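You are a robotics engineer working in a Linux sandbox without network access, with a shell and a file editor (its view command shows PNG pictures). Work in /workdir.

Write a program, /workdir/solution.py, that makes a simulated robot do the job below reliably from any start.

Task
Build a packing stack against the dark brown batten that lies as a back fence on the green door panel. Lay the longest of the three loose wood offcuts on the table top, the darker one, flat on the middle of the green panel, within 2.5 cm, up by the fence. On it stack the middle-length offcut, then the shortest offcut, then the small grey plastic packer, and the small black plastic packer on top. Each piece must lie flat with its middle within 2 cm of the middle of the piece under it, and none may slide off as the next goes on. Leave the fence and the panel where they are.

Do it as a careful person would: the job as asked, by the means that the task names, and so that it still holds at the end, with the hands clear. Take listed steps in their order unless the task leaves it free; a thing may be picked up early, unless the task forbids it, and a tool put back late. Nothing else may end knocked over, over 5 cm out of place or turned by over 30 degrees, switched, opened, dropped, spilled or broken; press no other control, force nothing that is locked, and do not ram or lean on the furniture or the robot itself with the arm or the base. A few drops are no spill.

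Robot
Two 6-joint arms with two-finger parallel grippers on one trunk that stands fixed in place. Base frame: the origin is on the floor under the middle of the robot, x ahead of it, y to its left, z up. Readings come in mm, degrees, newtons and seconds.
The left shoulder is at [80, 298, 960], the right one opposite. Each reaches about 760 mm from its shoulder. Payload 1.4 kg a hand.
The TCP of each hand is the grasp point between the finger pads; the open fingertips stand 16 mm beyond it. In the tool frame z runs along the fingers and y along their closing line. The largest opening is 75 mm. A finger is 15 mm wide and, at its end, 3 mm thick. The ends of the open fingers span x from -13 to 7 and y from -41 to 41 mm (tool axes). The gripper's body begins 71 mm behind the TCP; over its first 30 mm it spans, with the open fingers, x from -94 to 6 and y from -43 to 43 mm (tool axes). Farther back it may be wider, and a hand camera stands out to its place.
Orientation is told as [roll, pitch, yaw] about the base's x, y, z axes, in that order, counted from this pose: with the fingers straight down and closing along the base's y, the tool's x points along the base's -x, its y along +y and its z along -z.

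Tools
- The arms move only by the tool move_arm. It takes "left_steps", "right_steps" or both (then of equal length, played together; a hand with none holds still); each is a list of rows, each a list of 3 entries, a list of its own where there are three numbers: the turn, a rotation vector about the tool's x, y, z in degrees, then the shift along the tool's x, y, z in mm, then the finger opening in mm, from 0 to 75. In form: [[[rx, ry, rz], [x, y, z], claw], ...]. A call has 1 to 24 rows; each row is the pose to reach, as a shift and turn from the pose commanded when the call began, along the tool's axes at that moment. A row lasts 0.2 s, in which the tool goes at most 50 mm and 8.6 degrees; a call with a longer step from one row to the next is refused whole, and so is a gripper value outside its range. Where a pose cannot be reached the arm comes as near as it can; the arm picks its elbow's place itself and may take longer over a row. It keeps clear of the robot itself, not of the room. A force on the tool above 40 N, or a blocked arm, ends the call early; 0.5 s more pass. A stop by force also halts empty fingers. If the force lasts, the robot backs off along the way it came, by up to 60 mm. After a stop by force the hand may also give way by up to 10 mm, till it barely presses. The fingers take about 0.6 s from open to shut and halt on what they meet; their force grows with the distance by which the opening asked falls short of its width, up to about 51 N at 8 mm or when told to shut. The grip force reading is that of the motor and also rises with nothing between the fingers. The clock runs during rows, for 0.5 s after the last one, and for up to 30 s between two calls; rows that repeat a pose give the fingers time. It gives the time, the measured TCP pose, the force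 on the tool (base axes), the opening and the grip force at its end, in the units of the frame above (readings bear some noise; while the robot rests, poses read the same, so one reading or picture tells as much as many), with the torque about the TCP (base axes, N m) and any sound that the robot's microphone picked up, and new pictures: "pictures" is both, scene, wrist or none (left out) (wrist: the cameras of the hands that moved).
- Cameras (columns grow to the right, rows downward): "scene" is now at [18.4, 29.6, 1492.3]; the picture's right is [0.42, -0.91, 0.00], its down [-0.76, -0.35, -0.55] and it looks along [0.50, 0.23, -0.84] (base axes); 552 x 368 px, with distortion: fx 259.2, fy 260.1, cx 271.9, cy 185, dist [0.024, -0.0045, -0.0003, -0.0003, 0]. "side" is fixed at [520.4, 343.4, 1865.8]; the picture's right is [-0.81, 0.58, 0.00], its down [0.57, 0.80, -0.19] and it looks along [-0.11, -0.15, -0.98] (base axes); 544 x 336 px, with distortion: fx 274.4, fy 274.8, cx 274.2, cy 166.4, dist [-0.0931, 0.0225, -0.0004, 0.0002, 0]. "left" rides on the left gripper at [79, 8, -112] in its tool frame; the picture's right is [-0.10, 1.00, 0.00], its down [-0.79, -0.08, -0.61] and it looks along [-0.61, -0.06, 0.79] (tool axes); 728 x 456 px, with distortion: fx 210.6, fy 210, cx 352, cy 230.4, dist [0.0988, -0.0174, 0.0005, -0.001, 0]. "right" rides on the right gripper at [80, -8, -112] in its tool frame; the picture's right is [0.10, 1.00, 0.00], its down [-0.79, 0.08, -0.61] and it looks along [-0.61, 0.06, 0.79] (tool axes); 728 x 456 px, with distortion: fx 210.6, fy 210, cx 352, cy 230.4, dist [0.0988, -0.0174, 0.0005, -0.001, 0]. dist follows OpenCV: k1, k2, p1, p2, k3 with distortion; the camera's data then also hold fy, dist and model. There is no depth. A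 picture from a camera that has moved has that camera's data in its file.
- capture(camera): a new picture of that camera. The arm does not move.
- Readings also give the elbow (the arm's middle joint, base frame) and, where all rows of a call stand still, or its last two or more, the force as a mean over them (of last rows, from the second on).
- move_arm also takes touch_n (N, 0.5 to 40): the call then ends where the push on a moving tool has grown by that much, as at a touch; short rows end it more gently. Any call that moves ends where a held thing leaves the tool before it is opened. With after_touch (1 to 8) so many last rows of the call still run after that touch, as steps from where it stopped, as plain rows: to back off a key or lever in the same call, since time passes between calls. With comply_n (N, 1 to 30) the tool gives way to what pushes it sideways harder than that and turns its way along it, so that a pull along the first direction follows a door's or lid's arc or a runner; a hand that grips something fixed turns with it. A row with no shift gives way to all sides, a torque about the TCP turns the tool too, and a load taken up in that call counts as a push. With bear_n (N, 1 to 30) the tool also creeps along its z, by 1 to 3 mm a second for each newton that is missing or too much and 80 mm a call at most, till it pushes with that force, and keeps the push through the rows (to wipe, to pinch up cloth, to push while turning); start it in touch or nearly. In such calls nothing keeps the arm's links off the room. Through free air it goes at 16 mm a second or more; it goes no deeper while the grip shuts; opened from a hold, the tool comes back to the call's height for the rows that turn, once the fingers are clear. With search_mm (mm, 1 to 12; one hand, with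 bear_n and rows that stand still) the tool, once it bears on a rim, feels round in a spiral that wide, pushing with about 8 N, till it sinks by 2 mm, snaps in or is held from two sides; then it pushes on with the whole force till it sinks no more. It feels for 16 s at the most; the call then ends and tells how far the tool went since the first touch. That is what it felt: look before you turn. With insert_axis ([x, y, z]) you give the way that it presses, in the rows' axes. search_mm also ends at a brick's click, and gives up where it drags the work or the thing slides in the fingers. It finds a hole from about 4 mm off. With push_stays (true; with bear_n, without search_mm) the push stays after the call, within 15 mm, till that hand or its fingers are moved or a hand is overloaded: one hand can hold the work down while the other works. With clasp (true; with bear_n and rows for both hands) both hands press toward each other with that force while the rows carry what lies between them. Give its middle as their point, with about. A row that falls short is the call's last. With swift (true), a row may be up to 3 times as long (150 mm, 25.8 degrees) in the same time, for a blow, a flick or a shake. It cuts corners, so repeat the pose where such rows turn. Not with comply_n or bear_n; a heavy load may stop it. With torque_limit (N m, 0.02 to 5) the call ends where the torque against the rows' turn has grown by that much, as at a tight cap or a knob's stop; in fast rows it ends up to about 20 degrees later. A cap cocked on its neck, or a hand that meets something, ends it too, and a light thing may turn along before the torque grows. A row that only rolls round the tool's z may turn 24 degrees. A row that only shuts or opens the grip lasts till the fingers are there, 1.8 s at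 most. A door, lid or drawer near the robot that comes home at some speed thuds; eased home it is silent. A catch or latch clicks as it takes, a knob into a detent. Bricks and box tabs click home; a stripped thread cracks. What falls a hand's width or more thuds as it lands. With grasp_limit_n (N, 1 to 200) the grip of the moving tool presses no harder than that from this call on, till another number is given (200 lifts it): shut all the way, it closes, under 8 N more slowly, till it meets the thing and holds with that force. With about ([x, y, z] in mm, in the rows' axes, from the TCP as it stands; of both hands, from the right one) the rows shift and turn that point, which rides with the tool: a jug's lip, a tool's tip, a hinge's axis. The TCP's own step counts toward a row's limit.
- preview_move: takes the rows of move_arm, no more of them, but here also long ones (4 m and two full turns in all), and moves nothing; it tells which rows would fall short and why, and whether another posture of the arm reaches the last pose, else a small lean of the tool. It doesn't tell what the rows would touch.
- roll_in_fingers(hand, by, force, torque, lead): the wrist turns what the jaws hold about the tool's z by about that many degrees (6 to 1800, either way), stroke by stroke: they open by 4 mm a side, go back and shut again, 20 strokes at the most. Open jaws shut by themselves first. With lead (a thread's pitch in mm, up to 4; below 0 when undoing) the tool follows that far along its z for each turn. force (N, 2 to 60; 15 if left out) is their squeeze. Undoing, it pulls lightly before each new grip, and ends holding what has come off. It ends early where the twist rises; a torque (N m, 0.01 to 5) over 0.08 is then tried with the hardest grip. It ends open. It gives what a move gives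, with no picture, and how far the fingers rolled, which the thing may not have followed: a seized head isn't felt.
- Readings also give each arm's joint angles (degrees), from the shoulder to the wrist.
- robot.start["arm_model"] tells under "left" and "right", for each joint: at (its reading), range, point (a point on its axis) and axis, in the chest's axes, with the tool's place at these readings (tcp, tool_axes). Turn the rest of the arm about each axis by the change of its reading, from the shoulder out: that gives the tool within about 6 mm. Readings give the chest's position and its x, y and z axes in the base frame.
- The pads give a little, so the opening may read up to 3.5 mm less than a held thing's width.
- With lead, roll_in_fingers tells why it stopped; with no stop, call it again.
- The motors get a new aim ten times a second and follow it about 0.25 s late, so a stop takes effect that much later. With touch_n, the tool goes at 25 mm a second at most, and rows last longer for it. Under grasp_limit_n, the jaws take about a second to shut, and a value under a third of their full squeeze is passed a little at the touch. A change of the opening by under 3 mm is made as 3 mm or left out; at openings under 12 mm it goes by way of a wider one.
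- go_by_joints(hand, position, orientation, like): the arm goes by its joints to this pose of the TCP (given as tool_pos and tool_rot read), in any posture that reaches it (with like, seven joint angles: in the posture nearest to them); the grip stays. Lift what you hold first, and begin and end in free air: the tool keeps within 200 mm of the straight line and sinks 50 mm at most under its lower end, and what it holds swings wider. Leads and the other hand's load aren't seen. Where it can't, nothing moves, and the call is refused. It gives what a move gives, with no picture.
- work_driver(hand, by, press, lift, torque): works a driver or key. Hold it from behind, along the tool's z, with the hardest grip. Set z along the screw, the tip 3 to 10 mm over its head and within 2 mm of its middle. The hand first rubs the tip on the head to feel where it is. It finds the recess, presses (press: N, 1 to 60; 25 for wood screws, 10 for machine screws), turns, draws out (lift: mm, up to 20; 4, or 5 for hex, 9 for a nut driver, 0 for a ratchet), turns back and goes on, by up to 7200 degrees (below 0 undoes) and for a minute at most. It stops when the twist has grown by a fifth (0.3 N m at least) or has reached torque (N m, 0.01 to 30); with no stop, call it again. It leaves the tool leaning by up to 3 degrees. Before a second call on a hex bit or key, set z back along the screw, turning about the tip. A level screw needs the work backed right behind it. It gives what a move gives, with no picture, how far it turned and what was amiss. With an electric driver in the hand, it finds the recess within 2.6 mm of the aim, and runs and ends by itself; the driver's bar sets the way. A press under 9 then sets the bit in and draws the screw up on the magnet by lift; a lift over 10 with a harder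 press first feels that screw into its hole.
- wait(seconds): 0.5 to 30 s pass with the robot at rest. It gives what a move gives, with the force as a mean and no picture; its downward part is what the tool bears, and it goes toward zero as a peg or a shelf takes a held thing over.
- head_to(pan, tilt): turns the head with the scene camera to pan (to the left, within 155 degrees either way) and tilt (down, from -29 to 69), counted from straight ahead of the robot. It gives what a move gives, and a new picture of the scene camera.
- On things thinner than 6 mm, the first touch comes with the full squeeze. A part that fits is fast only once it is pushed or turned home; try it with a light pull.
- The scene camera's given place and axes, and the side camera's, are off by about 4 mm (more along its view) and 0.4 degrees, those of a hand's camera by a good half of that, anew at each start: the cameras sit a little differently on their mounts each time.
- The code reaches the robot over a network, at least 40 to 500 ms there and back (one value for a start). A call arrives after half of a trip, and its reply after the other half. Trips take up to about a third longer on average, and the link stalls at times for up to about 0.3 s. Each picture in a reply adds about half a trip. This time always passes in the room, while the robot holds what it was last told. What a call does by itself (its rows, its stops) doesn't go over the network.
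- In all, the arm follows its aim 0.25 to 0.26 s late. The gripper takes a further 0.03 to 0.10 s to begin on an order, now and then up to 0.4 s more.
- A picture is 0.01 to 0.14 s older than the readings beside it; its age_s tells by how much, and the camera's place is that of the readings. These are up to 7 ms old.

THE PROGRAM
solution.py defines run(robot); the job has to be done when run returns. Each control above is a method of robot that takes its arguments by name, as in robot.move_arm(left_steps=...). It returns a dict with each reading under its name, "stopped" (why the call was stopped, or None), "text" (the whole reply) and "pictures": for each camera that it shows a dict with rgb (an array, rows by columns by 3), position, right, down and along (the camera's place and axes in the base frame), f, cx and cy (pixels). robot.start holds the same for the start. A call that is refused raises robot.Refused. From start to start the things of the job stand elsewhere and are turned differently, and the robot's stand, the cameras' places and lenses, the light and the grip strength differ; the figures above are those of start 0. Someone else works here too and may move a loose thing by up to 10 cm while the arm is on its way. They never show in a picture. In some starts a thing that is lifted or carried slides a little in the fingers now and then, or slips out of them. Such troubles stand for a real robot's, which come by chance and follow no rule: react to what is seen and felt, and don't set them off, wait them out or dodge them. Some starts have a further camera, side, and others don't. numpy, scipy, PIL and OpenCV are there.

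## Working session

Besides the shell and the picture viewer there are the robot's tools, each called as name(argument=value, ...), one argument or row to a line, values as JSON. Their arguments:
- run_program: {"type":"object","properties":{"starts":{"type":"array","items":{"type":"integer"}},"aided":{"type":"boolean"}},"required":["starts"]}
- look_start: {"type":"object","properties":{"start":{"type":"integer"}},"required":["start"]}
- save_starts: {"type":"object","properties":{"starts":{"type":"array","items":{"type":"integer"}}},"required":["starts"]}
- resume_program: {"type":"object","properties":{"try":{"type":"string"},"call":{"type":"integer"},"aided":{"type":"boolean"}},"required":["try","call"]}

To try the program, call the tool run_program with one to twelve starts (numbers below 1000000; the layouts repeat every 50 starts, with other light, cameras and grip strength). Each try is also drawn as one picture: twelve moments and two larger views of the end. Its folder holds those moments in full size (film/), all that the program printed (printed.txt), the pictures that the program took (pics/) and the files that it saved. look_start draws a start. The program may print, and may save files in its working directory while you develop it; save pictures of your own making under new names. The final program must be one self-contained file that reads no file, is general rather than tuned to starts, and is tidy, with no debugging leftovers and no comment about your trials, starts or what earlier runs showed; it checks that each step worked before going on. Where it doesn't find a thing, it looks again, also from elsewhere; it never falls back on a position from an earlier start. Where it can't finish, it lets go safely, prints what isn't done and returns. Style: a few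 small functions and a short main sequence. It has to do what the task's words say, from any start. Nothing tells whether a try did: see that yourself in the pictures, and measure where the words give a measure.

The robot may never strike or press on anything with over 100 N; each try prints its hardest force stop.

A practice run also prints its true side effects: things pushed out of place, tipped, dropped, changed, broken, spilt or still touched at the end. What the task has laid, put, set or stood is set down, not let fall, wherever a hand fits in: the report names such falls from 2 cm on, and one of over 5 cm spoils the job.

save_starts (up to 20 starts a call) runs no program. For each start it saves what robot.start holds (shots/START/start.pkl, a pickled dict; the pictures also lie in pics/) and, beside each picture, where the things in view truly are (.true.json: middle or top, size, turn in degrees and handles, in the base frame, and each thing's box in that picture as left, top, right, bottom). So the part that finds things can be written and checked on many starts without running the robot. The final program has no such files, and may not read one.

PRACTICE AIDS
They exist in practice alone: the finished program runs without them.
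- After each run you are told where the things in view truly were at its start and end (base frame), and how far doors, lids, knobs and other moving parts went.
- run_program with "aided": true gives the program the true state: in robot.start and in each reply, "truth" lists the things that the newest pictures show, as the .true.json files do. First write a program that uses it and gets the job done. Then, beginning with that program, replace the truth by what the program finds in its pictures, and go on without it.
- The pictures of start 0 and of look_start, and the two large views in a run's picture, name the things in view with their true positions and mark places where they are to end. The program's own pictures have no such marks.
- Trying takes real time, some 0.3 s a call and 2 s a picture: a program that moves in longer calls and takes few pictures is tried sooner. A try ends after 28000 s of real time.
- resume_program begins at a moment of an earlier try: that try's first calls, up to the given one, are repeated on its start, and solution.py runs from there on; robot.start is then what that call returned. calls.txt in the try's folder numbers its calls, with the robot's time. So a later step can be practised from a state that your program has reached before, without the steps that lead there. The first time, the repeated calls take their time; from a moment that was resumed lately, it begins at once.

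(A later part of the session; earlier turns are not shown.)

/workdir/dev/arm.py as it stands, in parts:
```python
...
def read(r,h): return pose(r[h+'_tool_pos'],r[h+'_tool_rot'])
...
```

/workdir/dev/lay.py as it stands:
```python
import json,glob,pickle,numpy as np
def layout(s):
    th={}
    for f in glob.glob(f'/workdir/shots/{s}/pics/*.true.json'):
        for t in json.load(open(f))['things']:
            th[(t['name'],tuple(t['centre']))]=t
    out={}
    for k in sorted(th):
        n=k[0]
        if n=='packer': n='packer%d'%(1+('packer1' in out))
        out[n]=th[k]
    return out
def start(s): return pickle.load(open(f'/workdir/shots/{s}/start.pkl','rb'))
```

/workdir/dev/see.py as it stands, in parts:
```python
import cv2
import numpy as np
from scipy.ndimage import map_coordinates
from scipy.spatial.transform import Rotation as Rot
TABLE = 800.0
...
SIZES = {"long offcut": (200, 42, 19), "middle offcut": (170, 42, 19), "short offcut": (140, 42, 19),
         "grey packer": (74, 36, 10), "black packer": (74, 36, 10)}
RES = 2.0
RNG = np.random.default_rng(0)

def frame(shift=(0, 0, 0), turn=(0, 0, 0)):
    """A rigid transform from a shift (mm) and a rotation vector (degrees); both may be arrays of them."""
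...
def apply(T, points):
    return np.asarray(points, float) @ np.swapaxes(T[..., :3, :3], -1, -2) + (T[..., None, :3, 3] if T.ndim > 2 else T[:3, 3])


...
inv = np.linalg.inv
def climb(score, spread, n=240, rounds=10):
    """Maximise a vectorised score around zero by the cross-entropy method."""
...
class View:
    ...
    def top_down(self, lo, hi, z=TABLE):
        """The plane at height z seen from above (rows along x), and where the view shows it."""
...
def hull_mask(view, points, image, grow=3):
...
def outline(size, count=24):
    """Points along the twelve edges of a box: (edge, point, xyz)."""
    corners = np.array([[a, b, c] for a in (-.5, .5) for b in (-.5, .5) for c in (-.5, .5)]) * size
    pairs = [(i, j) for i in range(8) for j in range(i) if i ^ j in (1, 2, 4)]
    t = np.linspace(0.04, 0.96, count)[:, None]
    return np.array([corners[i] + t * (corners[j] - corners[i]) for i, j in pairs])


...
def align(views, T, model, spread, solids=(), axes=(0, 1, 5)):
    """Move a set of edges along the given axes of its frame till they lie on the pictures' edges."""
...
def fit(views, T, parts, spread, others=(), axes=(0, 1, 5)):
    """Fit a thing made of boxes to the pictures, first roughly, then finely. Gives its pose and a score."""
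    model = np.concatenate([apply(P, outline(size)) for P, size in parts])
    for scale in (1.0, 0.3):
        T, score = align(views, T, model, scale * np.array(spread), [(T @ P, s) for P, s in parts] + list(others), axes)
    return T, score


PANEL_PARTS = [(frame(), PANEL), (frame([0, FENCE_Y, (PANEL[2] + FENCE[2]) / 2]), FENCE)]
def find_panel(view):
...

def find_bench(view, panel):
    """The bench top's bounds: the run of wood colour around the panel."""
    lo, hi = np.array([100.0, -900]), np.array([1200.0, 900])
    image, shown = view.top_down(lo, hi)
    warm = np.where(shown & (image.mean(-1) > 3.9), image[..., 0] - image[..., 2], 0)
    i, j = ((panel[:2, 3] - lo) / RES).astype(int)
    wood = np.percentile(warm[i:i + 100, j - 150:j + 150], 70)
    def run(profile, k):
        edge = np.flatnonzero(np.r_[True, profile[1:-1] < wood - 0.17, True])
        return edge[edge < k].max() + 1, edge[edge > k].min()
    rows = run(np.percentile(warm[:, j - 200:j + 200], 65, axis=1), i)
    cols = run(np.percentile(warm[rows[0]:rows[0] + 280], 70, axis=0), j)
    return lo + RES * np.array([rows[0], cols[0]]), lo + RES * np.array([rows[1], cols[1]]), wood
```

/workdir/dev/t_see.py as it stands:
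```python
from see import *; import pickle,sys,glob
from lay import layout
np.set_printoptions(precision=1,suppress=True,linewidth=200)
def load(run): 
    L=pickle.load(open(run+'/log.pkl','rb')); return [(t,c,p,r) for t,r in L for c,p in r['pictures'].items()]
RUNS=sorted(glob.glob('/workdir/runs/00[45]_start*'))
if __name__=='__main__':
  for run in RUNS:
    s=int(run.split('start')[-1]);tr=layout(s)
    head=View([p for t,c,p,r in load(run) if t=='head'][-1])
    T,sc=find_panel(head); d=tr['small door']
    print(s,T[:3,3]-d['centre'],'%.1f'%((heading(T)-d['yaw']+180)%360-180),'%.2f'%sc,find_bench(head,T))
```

```bash
cd /workdir/dev; python3 - <<'E'
s=open('see.py').read()
a=s.index('def find_bench')
s=s[:a]+'''def mask_boxes(view, boxes):
    """A copy of the view in which the boxes' silhouettes are marked as not clear."""
    view = copy.copy(view)
    view.clear = view.clear.copy()
    for T, size in boxes:
        hull_mask(view, apply(T, outline(size)), view.clear)
    return view


def mask_hand(view, tool, opening):
    """Mark the gripper's own fingers and body in a hand camera's view."""
    for side in (1, -1):
        tip = outline((14, 6, 1)) + [-1, side * (opening / 2 + 3), 15]
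        root = outline((55, 26, 1)) + [-17, side * (opening / 2 + 12), -62]
        hull_mask(view, apply(tool, [tip, root]), view.clear)
    hull_mask(view, apply(tool, outline((104, 100, 45)) + [-42, 0, -82]), view.clear)
    hull_mask(view, apply(tool, outline((70, 70, 90)) + [-40, 0, -135]), view.clear)


def find_mount(views):
    """Where a hand's camera sits in the tool frame, from its views (posed in that frame) of the open fingers."""
    edges = np.array([np.linspace(a, b, 24) * [1, side, 1] for side in (1, -1) for a, b in FINGER_EDGES])
    return inv(align(views, frame(), edges, [2.2, 2.0, 2.2], axes=(0, 1, 2))[0])


def find_bench(view, panel):
    """The bench top's near left corner: at the pale front edge and where the wood gives way to the wall."""
    lo = np.array([100.0, -600])
    image, shown = view.top_down(lo, (900, 900))
    warm = np.ma.array(image[..., 0] - image[..., 2], mask=~shown)
    i, j = ((panel[:2, 3] - lo) / RES).astype(int)
    profile = np.ma.median(warm[:, max(j - 240, 0):j + 240], axis=1).filled(0)
    front = np.argmax((grey_closing(profile, 21) - profile)[:i - 15]) + 3
    profile = np.ma.median(warm[front + 15:front + 240], axis=0).filled(0)
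    left = j + 100 + np.argmax(np.convolve(profile, np.repeat([-1, 1], 20), "same")[j + 100:-30])
    return lo + RES * np.array([front, left])


class Bench:
    """The bench top as the head saw it: its bounds, and its grain as a map for placing the hands' pictures."""

    def __init__(self, view, panel):
        view = mask_boxes(view, [(panel @ P, size) for P, size in PANEL_PARTS])
        front, left = find_bench(view, panel)
        self.lo, self.hi = np.array([front, left - BENCH[1]]), np.array([front + BENCH[0], left])
        self.head = view
        self.remap([])

    def remap(self, boxes):
        self.map, self.mapped = self.grain(mask_boxes(self.head, boxes))

    def grain(self, view):
        """The fine pattern of the bare wood in a view, from above, and where there is such wood."""
        image, shown = view.top_down(self.lo - MARGIN, self.hi + MARGIN)
        warm = cv2.blur(image[..., 0] - image[..., 2], (3, 3))
        wood = np.uint8((warm > 0.6 * np.percentile(warm[shown], 75)) & (image.mean(-1) > np.median(image[shown]) - 0.8))
        wood = cv2.erode(cv2.morphologyEx(wood, cv2.MORPH_CLOSE, np.ones((17, 17))), np.ones((3, 3))) * shown
        k = int(MARGIN / RES)
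        wood = np.pad(np.float32(wood[k:-k, k:-k]), k)
        pattern = np.dstack([image.mean(-1), 1.5 * (image[..., 0] - image[..., 2])]) * wood[..., None]
        fine, broad = (cv2.GaussianBlur(pattern, (0, 0), s) / (cv2.GaussianBlur(wood, (0, 0), s)[..., None] + 1e-3) for s in (0.9, 4))
        return np.tanh((fine - broad) * wood[..., None] / 0.04), wood

    def register(self, view, pivot, reach, spread, h=14):
        """Correct a view's pose so that patches of its grain match the map. Gives the mean match."""
        grain, wood = self.grain(view)
        cells = [(i, j) for i in range(h + reach, wood.shape[0] - h - reach, h) for j in range(h + reach, wood.shape[1] - h - reach, h)
                 if (wood * self.mapped)[i - h:i + h, j - h:j + h].mean() > 0.45]
        if len(cells) < 12:
            return 0.0
        g = h + reach
        match = np.array([cv2.matchTemplate(self.map[i - g:i + g, j - g:j + g], grain[i - h:i + h, j - h:j + h], cv2.TM_CCOEFF_NORMED)
                          for i, j in cells]).clip(0) ** 2
        points = np.c_[self.lo - MARGIN + RES * (np.array(cells) - 0.5), np.full(len(cells), TABLE)]

        def change(x):
            return frame(pivot) @ frame(x[:3], x[3:]) @ frame(-pivot)

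        def drift(x):
            eye, ends = apply(change(x), view.T[:3, 3]), apply(change(x), points)
            return (eye + (ends - eye) * (TABLE - eye[2]) / (ends - eye)[:, 2:] - points)[:, :2] / RES

        slope = np.array([drift(0.1 * e) * 10 for e in np.eye(6)])

        def score(x):
            rows, cols = np.einsum("ck,kpa->acp", x, slope) + reach
            index = np.broadcast_to(np.arange(len(cells)), rows.shape)
            return map_coordinates(match, [index, rows, cols], order=1).sum(1) - 0.05 * ((x / spread) ** 2).sum(1)

        x, top = climb(score, spread, 60 * reach + 120, 12)
        view.T = change(x) @ view.T
        return top / len(cells)


def scan(views, size, level, lo, hi, yaws):
    """Score every place and yaw of a box's top face by the edges around it; gives the best yaw and score per place."""
    maps = [view.top_down(lo, hi, level + size[2]) for view in views]
    shape = maps[0][1].shape
    side = int(np.hypot(*shape))
    length, width = (2 * int(round(s / RES / 2)) for s in size[:2])
    scores = []
    for yaw in yaws:
        M = cv2.getRotationMatrix2D((shape[1] / 2, shape[0] / 2), 90 - yaw, 1) + [[0, 0, (side - shape[1]) / 2], [0, 0, (side - shape[0]) / 2]]
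        sums, counts = np.zeros((2, 2, side, side), np.float32)
        for image, shown in maps:
            image, shown = cv2.warpAffine(image, M, (side, side)), cv2.erode(cv2.warpAffine(np.float32(shown), M, (side, side)), np.ones((3, 3)))
            for k, (dx, dy, window) in enumerate([(0, 1, (length // 3 | 1, 1)), (1, 0, (1, width - 3))]):
                step = cv2.blur(cv2.Sobel(image, -1, dx, dy, ksize=1) * shown[..., None], window)
                sums[k] += np.log1p(np.sqrt((step * step) @ np.ones(3, np.float32)) / 0.06)
                counts[k] += cv2.blur(shown, window)
        along, across = sums / (counts + 0.3)
        along = cv2.dilate(along, np.ones((2, 1)))
        along = (along + np.roll(along, length // 3, 1) + np.roll(along, -(length // 3), 1)) / 3
        score = (np.roll(along, width // 2, 0) * np.roll(along, -width // 2, 0) * np.roll(across, length // 2, 1) * np.roll(across, -length // 2, 1)) ** 0.25
        scores.append(cv2.warpAffine(score, M, shape[::-1], flags=cv2.WARP_INVERSE_MAP | cv2.INTER_LINEAR))
    return np.array(yaws)[np.argmax(scores, 0)], np.max(scores, 0)


def candidates(views, size, level, lo, hi, others=(), count=4, yaws=np.arange(0, 180, 5)):
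    """The likeliest poses of a box lying on the given level between lo and hi, with their scores."""
    pad = size[0] / 2 + 10
    yaw, score = scan([mask_boxes(v, others) for v in views], size, level, lo - pad, hi + pad, yaws)
    k = int(pad / RES)
    yaw, score = yaw[k:-k, k:-k], score[k:-k, k:-k].copy()
    found = []
    for _ in range(count):
        i, j = np.unravel_index(score.argmax(), score.shape)
        T = frame([*(lo - pad + RES * np.array([i + k, j + k])), level + size[2] / 2], [0, 0, yaw[i, j]])
        found.append((*fit(views, T, [(frame(), size)], [3, 2, 2], others), score[i, j]))
        cv2.circle(score, (int(j), int(i)), 9, 0, -1)
    return sorted(found, key=lambda f: -f[1])
'''
s=s.replace("import cv2\n","import copy\n\nimport cv2\n",1).replace("import map_coordinates","import grey_closing, map_coordinates")
s=s.replace("RES = 2.0\n","RES, MARGIN = 2.0, 60.0\nBENCH = (650, 1250)\nFINGER_EDGES = [((-6.5, 37.5, 11.5), (-25.5, 37.5, -10.5)), ((3.5, 43.3, 11.5), (3.5, 45.7, -4.5)), ((3.5, 46.5, -7.5), (3.5, 56, -31.5))]\n")
s=s.replace('''        cells = [(i, j) for''','''        both = cv2.blur(wood * self.mapped, (2 * h, 2 * h))
        cells = [(i, j) for''').replace("(wood * self.mapped)[i - h:i + h, j - h:j + h].mean() > 0.45","both[i, j] > 0.45")
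open('see.py','w').write(s)
E
cat > t_find.py <<'E'
from t_see import *; from arm import read; import time
from multiprocessing import Pool
cv2.setNumThreads(1)
def prep(run):
    D=load(run); s=int(run.split('start')[-1]);tr=layout(s)
    head=View([p for t,c,p,r in D if t=='head'][-1])
    panel,sc=find_panel(head); B=Bench(head,panel); views=[head]; out=''
    solids=[(panel@P,sz) for P,sz in PANEL_PARTS]
    for h in('left','right'):
        S=[(View(p),read(r,h)) for t,c,p,r in D if c==h and t.startswith('survey')]
        for v,T in S: v.T=inv(T)@v.T
        M=find_mount([v for v,T in S]); out+=' %s'%M[:3,3]
        for v,T in S:
            v.T=T@M@v.T; mask_hand(v,T,75); w=mask_boxes(v,solids)
            for reach,sp in ((24,[6,6,5,2.5,2.5,2.5]),(6,[2,2,2,.8,.8,.8]),(3,[1,1,1,.4,.4,.4])): q=B.register(w,T[:3,3],reach,sp)
            v.T=w.T; views.append(v); out+=' %.2f'%q
    return s,tr,views,panel,B,solids,out
def test(run):
    t0=time.time()
    s,tr,views,panel,B,solids,out=prep(run)
    out='%d %s %s %s %.0fs\n'%(s,B.lo,B.hi,out,time.time()-t0)
    pickle.dump((s,tr,views,panel,B,solids),open('/tmp/prep%d.pkl'%s,'wb'))
    off=panel[:2,3]-tr['small door']['centre'][:2]
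    for n,size in list(SIZES.items())[:4]:
        C=candidates(views,size,TABLE,B.lo,B.hi-[100,0],solids,count=5)
        out+='   %s:'%size[0]
        for T,sc,s0 in C:
            d={k:np.linalg.norm(T[:2,3]-off-t['centre'][:2]) for k,t in tr.items()}; k=min(d,key=d.get)
            out+=' %.2f/%.2f %s+%d |'%(sc,s0,k[:3],d[k])
        out+='\n'
    return out+'   %.0fs'%(time.time()-t0)
if __name__=='__main__':
    with Pool(2) as P:
        for o in P.imap(test,RUNS): print(o)
E
export OMP_NUM_THREADS=1 OPENBLAS_NUM_THREADS=1; time python3 t_find.py
```

```text
0 [ 330. -628.] [980. 622.]  [-0.3  2.3 -1. ] 0.53 0.50 [ 1.4 -1.5  2.1] 0.58 0.52 7s
   200: 1.56/1.41 pin+28 | 1.36/1.27 san+310 | 1.30/1.25 pac+79 | 1.25/1.24 ply+13 | 1.22/1.26 san+312 |
   170: 1.61/1.35 san+317 | 1.59/1.25 san+311 | 1.36/1.33 ply+2 | 1.35/1.30 pin+5 | 1.32/1.36 san+302 |
   140: 1.75/1.82 pin+2 | 1.62/1.40 san+325 | 1.61/1.55 san+315 | 1.30/1.30 san+316 | 1.24/1.33 san+300 |
   74: 2.66/2.03 pac+2 | 1.98/1.82 pac+12 | 1.63/1.45 san+335 | 1.60/1.40 pac+17 | 1.37/1.42 san+291 |
   41s
19 [ 492. -710.] [1142.  540.]  [-0.6 -1.4  0.8] 0.53 0.62 [-3.5  0.1  3.7] 0.48 0.60 8s
   200: 1.72/1.33 oak+4 | 1.47/1.36 san+56 | 1.22/1.19 san+52 | 1.18/1.19 san+163 | 1.06/1.22 san+215 |
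   170: 1.40/1.30 san+47 | 1.38/1.15 san+225 | 1.15/1.22 san+168 | 1.11/1.26 san+165 | 1.08/1.20 san+72 |
   140: 1.70/1.39 pin+1 | 1.29/1.15 pac+50 | 1.22/1.23 san+38 | 1.18/1.21 san+167 | 1.12/1.16 san+204 |
   74: 2.64/1.88 pac+2 | 2.50/1.76 pac+0 | 2.22/1.34 pac+8 | 1.74/1.36 pac+40 | 1.63/1.42 san+31 |
   45s
3 [ 332. -576.] [982. 674.]  [-1.5 -0.5  2.7] 0.50 0.53 [-0.9 -1.  -1.3] 0.56 0.54 8s
   200: 1.47/1.38 pin+26 | 1.28/1.42 san+92 | 1.25/1.30 san+53 | 1.19/1.32 san+36 | 1.17/1.34 san+63 |
   170: 1.93/1.73 pin+18 | 1.55/1.44 san+76 | 1.46/1.36 pin+11 | 1.37/1.35 pin+23 | 1.18/1.44 san+53 |
   140: 1.94/2.06 pin+5 | 1.51/1.59 san+74 | 1.44/1.38 pin+10 | 1.27/1.48 san+43 | 1.20/1.30 san+46 |
   74: 2.38/1.84 pac+5 | 2.10/1.72 pac+4 | 1.60/1.51 san+45 | 1.53/1.37 san+27 | 1.51/1.41 san+98 |
   42s
8 [ 290. -630.] [940. 620.]  [ 1.7  0.3 -1.3] 0.63 0.63 [ 0.4 -0.1 -1.2] 0.62 0.59 8s
   200: 1.57/1.34 oak+1 | 1.48/1.35 pac+62 | 1.43/1.65 pac+64 | 1.17/1.38 san+44 | 1.13/1.34 san+63 |
   170: 1.59/1.34 pin+13 | 1.46/1.45 ply+0 | 1.35/1.39 san+37 | 1.26/1.31 san+88 | 1.20/1.34 san+56 |
   140: 1.92/1.92 pin+1 | 1.23/1.39 san+15 | 1.20/1.29 san+44 | 1.12/1.34 san+89 | 1.06/1.36 san+61 |
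   74: 2.55/1.93 pac+5 | 2.54/1.31 pac+5 | 2.39/1.96 pac+4 | 1.52/1.46 san+29 | 1.44/1.36 san+31 |
   40s
1 [ 242. -620.] [892. 630.]  [ 2.6  0.1 -2.6] 0.65 0.55 [-1.1 -1.4  1. ] 0.66 0.50 7s
   200: 1.75/1.46 oak+2 | 1.45/1.26 pin+33 | 1.40/1.25 san+41 | 1.33/1.28 pac+51 | 1.24/1.31 pin+24 |
   170: 1.41/1.43 pac+50 | 1.33/1.20 san+34 | 1.27/1.32 san+43 | 1.22/1.27 pac+49 | 1.16/1.25 san+60 |
   140: 1.84/1.84 pin+4 | 1.75/1.29 san+56 | 1.48/1.31 pin+20 | 1.34/1.21 san+88 | 1.32/1.23 pac+51 |
   74: 2.43/2.05 pac+5 | 2.12/1.50 san+49 | 2.00/1.85 pac+5 | 1.70/1.48 pac+6 | 1.68/1.45 san+23 |
   36s
10 [ 284. -618.] [934. 632.]  [-2.3  0.5  2.7] 0.66 0.64 [-1.3  1.9 -4.3] 0.65 0.61 8s
   200: 1.86/1.43 oak+1 | 1.70/1.59 pin+28 | 1.24/1.43 san+192 | 1.18/1.34 san+217 | 1.17/1.43 san+61 |
   170: 1.93/1.45 ply+0 | 1.72/1.34 pin+14 | 1.60/1.26 san+205 | 1.56/1.29 pac+391 | 1.22/1.31 san+73 |
   140: 1.82/1.58 pin+1 | 1.39/1.29 pac+377 | 1.30/1.30 san+188 | 1.23/1.38 san+195 | 1.06/1.33 san+208 |
   74: 2.22/1.88 pac+2 | 2.22/1.38 pac+2 | 2.20/1.74 pac+3 | 1.59/1.40 san+33 | 1.40/1.40 san+194 |
   39s
13 [ 258. -610.] [908. 640.]  [0.8 3.8 1.7] 0.57 0.42 [-1.4  1.1  3.5] 0.59 0.48 6s
   200: 1.51/1.16 oak+5 | 1.45/1.21 ply+10 | 1.29/1.29 pac+62 | 1.22/1.24 pac+64 | 1.14/1.25 san+96 |
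   170: 2.03/1.38 pin+11 | 1.67/1.48 ply+5 | 1.26/1.24 pac+49 | 1.17/1.14 pac+225 | 1.15/1.22 pac+65 |
   140: 2.04/1.38 pin+4 | 1.33/1.20 pac+245 | 1.31/1.20 pai+365 | 1.30/1.19 pac+181 | 1.19/1.21 pac+212 |
   74: 2.70/2.05 pac+0 | 2.70/1.39 pac+0 | 2.70/1.65 pac+0 | 1.70/1.66 pac+12 | 1.43/1.34 san+36 |
   39s
2 [ 242. -628.] [892. 622.]  [ 4.9  1.4 -4.7] 0.60 0.45 [-1.2  2.9  1.6] 0.54 0.47 6s
   200: 1.65/1.36 oak+2 | 1.50/1.19 san+56 | 1.37/1.22 san+66 | 1.25/1.24 san+44 | 1.19/1.20 pac+61 |
   170: 1.65/1.22 san+81 | 1.50/1.22 san+80 | 1.44/1.38 san+57 | 1.18/1.22 san+26 | 1.17/1.25 san+44 |
   140: 1.87/1.76 pin+1 | 1.54/1.18 san+35 | 1.48/1.23 san+51 | 1.31/1.22 san+14 | 0.86/1.21 oak+32 |
   74: 2.61/2.03 pac+3 | 2.19/1.64 pac+2 | 1.95/1.47 san+32 | 1.84/1.37 san+33 | 1.69/1.37 san+33 |
   36s
20 [ 334. -612.] [984. 638.]  [ 0.4 -0.9  3.8] 0.49 0.44 [ 2.7 -1.5 -3.2] 0.54 0.47 8s
   200: 1.59/1.23 oak+4 | 1.47/1.13 pin+31 | 1.24/1.16 pin+39 | 1.13/1.23 pin+263 | 1.05/1.16 pin+280 |
   170: 1.37/1.24 pin+290 | 1.29/1.22 pin+287 | 1.27/1.21 pin+11 | 1.22/1.18 pin+32 | 1.14/1.15 pin+226 |
   140: 1.80/1.61 pin+2 | 1.44/1.25 pin+285 | 1.30/1.35 pin+233 | 1.26/1.21 pin+283 | 1.23/1.22 pin+33 |
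   74: 2.47/1.81 pac+5 | 1.98/1.63 pac+4 | 1.57/1.37 pin+204 | 1.44/1.36 pin+194 | 1.26/1.35 pin+279 |
   40s
23 [ 290. -628.] [940. 622.]  [ 1.6 -2.3  1.7] 0.61 0.58 [ 3.2  0.1 -6. ] 0.65 0.54 7s
   200: 1.40/1.34 pac+57 | 1.40/1.35 san+50 | 1.38/1.33 pac+60 | 1.34/1.33 san+48 | 1.20/1.31 san+65 |
   170: 1.50/1.46 san+118 | 1.39/1.33 pac+47 | 1.39/1.34 san+48 | 1.18/1.41 san+73 | 1.08/1.43 san+54 |
   140: 2.07/1.89 pin+1 | 1.46/1.34 san+82 | 1.33/1.36 san+31 | 1.27/1.33 san+61 | 1.06/1.32 san+49 |
   74: 2.44/1.95 pac+2 | 2.26/1.83 pac+2 | 1.60/1.45 san+31 | 1.48/1.40 san+33 | 1.44/1.49 san+59 |
   38s
31 [ 276. -634.] [926. 616.]  [1.4 0.3 0.6] 0.57 0.48 [ 0.3  1.4 -2.1] 0.57 0.45 7s
   200: 1.69/1.26 san+160 | 1.40/1.18 san+198 | 1.37/1.21 san+159 | 1.33/1.23 san+252 | 1.07/1.19 san+58 |
   170: 1.70/1.27 san+163 | 1.68/1.37 san+159 | 1.27/1.27 pin+18 | 1.12/1.19 san+91 | 1.05/1.21 san+55 |
   140: 1.80/1.84 pin+3 | 1.63/1.45 san+168 | 1.42/1.28 san+166 | 1.32/1.28 pac+335 | 1.11/1.24 pin+141 |
   74: 2.30/1.84 pac+6 | 2.06/1.73 pac+5 | 1.73/1.38 pac+330 | 1.59/1.34 san+172 | 1.57/1.36 san+39 |
   37s
5 [ 290. -620.] [940. 630.]  [ 1.8  0.9 -3.6] 0.61 0.54 [ 0.2  0.8 -5. ] 0.63 0.56 7s
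   200: 1.67/1.60 pin+30 | 1.30/1.38 pin+2 | 1.28/1.31 oak+10 | 1.23/1.36 san+56 | 1.21/1.30 san+65 |
   170: 1.97/1.42 san+117 | 1.71/1.63 pin+16 | 1.58/1.26 pin+27 | 1.39/1.29 pin+12 | 1.29/1.29 san+34 |
   140: 1.83/1.85 pin+2 | 1.12/1.32 san+67 | 1.07/1.21 san+31 | 1.05/1.18 san+49 | 0.96/1.28 san+37 |
   74: 2.60/1.91 pac+4 | 2.58/1.42 pac+4 | 2.19/1.72 pac+2 | 1.64/1.42 san+29 | 1.56/1.49 san+29 |
   35s
real	3m56.358s
user	7m39.616s
sys	0m5.063s
```

```bash
cd /workdir && ls -la . dev runs && cat dev/arm.py
```

```text
.:
total 36
drwxr-xr-x  8 agent agent 4096 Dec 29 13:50 .
drwxr-xr-x 22 root  root  4096 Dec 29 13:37 ..
drwxr-xr-x  2 agent agent 4096 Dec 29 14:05 dev
drwxr-xr-x  2 agent agent 4096 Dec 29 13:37 pics
drwxr-xr-x 15 agent agent 4096 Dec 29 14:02 runs
drwxr-xr-x 37 agent agent 4096 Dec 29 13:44 shots
-rw-r--r--  1 agent agent 3975 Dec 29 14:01 solution.py
drwxr-xr-x  3 agent agent 4096 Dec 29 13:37 start0
drwxr-xr-x  2 agent agent 4096 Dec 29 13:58 v

dev:
total 84
drwxr-xr-x 2 agent agent  4096 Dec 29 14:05 .
drwxr-xr-x 8 agent agent  4096 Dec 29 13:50 ..
-rw-r--r-- 1 agent agent  3420 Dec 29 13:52 arm.py
-rw-r--r-- 1 agent agent  1801 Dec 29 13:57 cam.py
-rw-r--r-- 1 agent agent  1419 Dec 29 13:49 exp1.py
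-rw-r--r-- 1 agent agent  1632 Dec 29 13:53 exp2.py
-rw-r--r-- 1 agent agent   555 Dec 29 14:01 exp3.py
-rw-r--r-- 1 agent agent  1530 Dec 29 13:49 exp_base.py
-rw-r--r-- 1 agent agent   528 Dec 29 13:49 kin.py
-rw-r--r-- 1 agent agent   445 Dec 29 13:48 lay.py
-rw-r--r-- 1 agent agent  2727 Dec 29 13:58 loc.py
-rw-r--r-- 1 agent agent   706 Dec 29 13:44 mont.py
-rw-r--r-- 1 agent agent 15576 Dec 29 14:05 see.py
-rw-r--r-- 1 agent agent   651 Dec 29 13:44 summ.py
-rw-r--r-- 1 agent agent  1638 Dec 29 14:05 t_find.py
-rw-r--r-- 1 agent agent   682 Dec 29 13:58 t_loc.py
-rw-r--r-- 1 agent agent   669 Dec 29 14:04 t_mount.py
-rw-r--r-- 1 agent agent   610 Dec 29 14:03 t_see.py

runs:
total 60
drwxr-xr-x 15 agent agent 4096 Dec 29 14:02 .
drwxr-xr-x  8 agent agent 4096 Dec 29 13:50 ..
drwxr-xr-x  4 agent agent 4096 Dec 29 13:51 003_start3
drwxr-xr-x  4 agent agent 4096 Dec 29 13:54 004_start0
drwxr-xr-x  4 agent agent 4096 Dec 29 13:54 004_start19
drwxr-xr-x  4 agent agent 4096 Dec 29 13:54 004_start3
drwxr-xr-x  4 agent agent 4096 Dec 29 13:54 004_start8
drwxr-xr-x  4 agent agent 4096 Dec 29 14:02 005_start1
drwxr-xr-x  4 agent agent 4096 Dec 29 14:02 005_start10
drwxr-xr-x  4 agent agent 4096 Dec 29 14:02 005_start13
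drwxr-xr-x  4 agent agent 4096 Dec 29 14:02 005_start2
drwxr-xr-x  4 agent agent 4096 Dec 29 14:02 005_start20
drwxr-xr-x  4 agent agent 4096 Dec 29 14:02 005_start23
drwxr-xr-x  4 agent agent 4096 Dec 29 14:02 005_start31
drwxr-xr-x  4 agent agent 4096 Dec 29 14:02 005_start5
import numpy as np, pickle, time
from scipy.spatial.transform import Rotation as Rot
DOWN=np.diag([-1.,1,-1])
SIDE={'left':1,'right':-1}
UPPER,FORE,WRIST,HAND,OFFSET=264.0,252.3,74.0,166.3,44.0
def pose(p,rpy):
    T=np.eye(4);T[:3,3]=p;T[:3,:3]=Rot.from_euler('xyz',rpy,degrees=True).as_matrix()@DOWN;return T
def read(r,h): return pose(r[h+'_tool_pos'],r[h+'_tool_rot'])
def ik(hand,T):
    """azimuth, shoulder, elbow bend, wrist pitch, wrist swing, roll (deg) ; stretch"""
    x,z,p=T[:3,0],T[:3,2],T[:3,3]
    c=p-OFFSET*x-HAND*z-[60,300*SIDE[hand],960]
    az=np.arctan2(c[1],c[0]); er=np.array([np.cos(az),np.sin(az),0]); et=np.array([-er[1],er[0],0])
    lean=np.arctan2(z@er,-z[2]); swing=np.arcsin(np.clip(z@et,-1,1))
    r,h=c@er-20-WRIST*np.sin(lean),c[2]+WRIST*np.cos(lean)
    d=np.hypot(r,h)
    bend=np.arccos(np.clip((d*d-UPPER**2-FORE**2)/(2*UPPER*FORE),-1,1))
    sh=np.arctan2(r,h)-np.arctan2(FORE*np.sin(bend),UPPER+FORE*np.cos(bend))
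    a=-(er*np.cos(lean)+[0,0,np.sin(lean)])
    roll=np.arctan2(np.cross(a,x)@z,a@x)
    q=np.degrees([az,sh,bend,np.pi-lean-sh-bend,swing,roll]); q[3]-=13.7
    return q,d
def fk(hand,q):
    az,sh,bend,pitch,swing,roll=np.radians(q)
    lean=np.pi-np.radians(13.7)-sh-bend-pitch
    R=(Rot.from_euler('ZYX',[az,-lean,swing])).as_matrix()@DOWN@Rot.from_euler('z',roll).as_matrix()
    r=20+UPPER*np.sin(sh)+FORE*np.sin(sh+bend)+WRIST*np.sin(lean)
    h=UPPER*np.cos(sh)+FORE*np.cos(sh+bend)-WRIST*np.cos(lean)
    T=np.eye(4);T[:3,:3]=R
    T[:3,3]=np.array([60+r*np.cos(az),300*SIDE[hand]+r*np.sin(az),960+h])+R@[OFFSET,0,HAND]
    return T
LOG=[]
def row(A,B,grip):
    D=np.linalg.inv(A)@B
    return [Rot.from_matrix(D[:3,:3]).as_rotvec(degrees=True).tolist(),D[:3,3].tolist(),grip]
def path(hand,A,B,mm=40,deg=7.5,n=None):
    a,b=ik(hand,A)[0],ik(hand,B)[0]
    for k in range(n or 1,200):
        P=[fk(hand,a+(b-a)*i/k) for i in range(k+1)]
        S=[row(P[i],P[i+1],0) for i in range(k)]
        if max(np.linalg.norm(s[0]) for s in S)<=deg and max(np.linalg.norm(s[1]) for s in S)<=mm: return P[1:]
class X:
    def __init__(s,robot):
        s.robot=robot;s.r=robot.start;s.keep('start',s.r)
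        s.cmd={h:read(s.r,h) for h in('left','right')}
    def keep(s,tag,r):
        if 'left_tool_pos' in r: s.r=r
        LOG.append((tag,dict(r,cmd={h:t.copy() for h,t in getattr(s,'cmd',{}).items()})));return r
    def go(s,tag,grip=75,pictures='none',kw={},mm=40,**T):
        n=max(len(path(h,s.cmd[h],t,mm)) for h,t in T.items())+0
        P={h:path(h,s.cmd[h],t,mm,n=n) for h,t in T.items()}
        for i in range(0,n,24):
            a={h+'_steps':[row(s.cmd[h],t,grip) for t in p[i:i+24]] for h,p in P.items()}
            for h,p in P.items(): s.cmd[h]=p[i:i+24][-1]
            r=s.keep(tag,s.robot.move_arm(pictures=pictures if i+24>=n else 'none',**a,**kw))
            bad=[l for l in r['text'].split('\n') if 'out of reach' in l]
            if bad or r['stopped']:
                print('!!',bad,r['stopped'])
                for h in T: s.cmd[h]=read(r,h)
                break
        for h,t in T.items():
            M=read(r,h)
            print(tag,h,'t=%.1f'%r['clock'],'cmd',t[:3,3].round(0),'err',(M[:3,3]-t[:3,3]).round(1),Rot.from_matrix(M[:3,:3]@t[:3,:3].T).as_rotvec(degrees=True).round(1),'F',r[h+'_force'],'w',r[h+'_gripper_width'],r[h+'_grasp_force'])
        return r
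    def save(s): pickle.dump(LOG,open('log.pkl','wb'))
```

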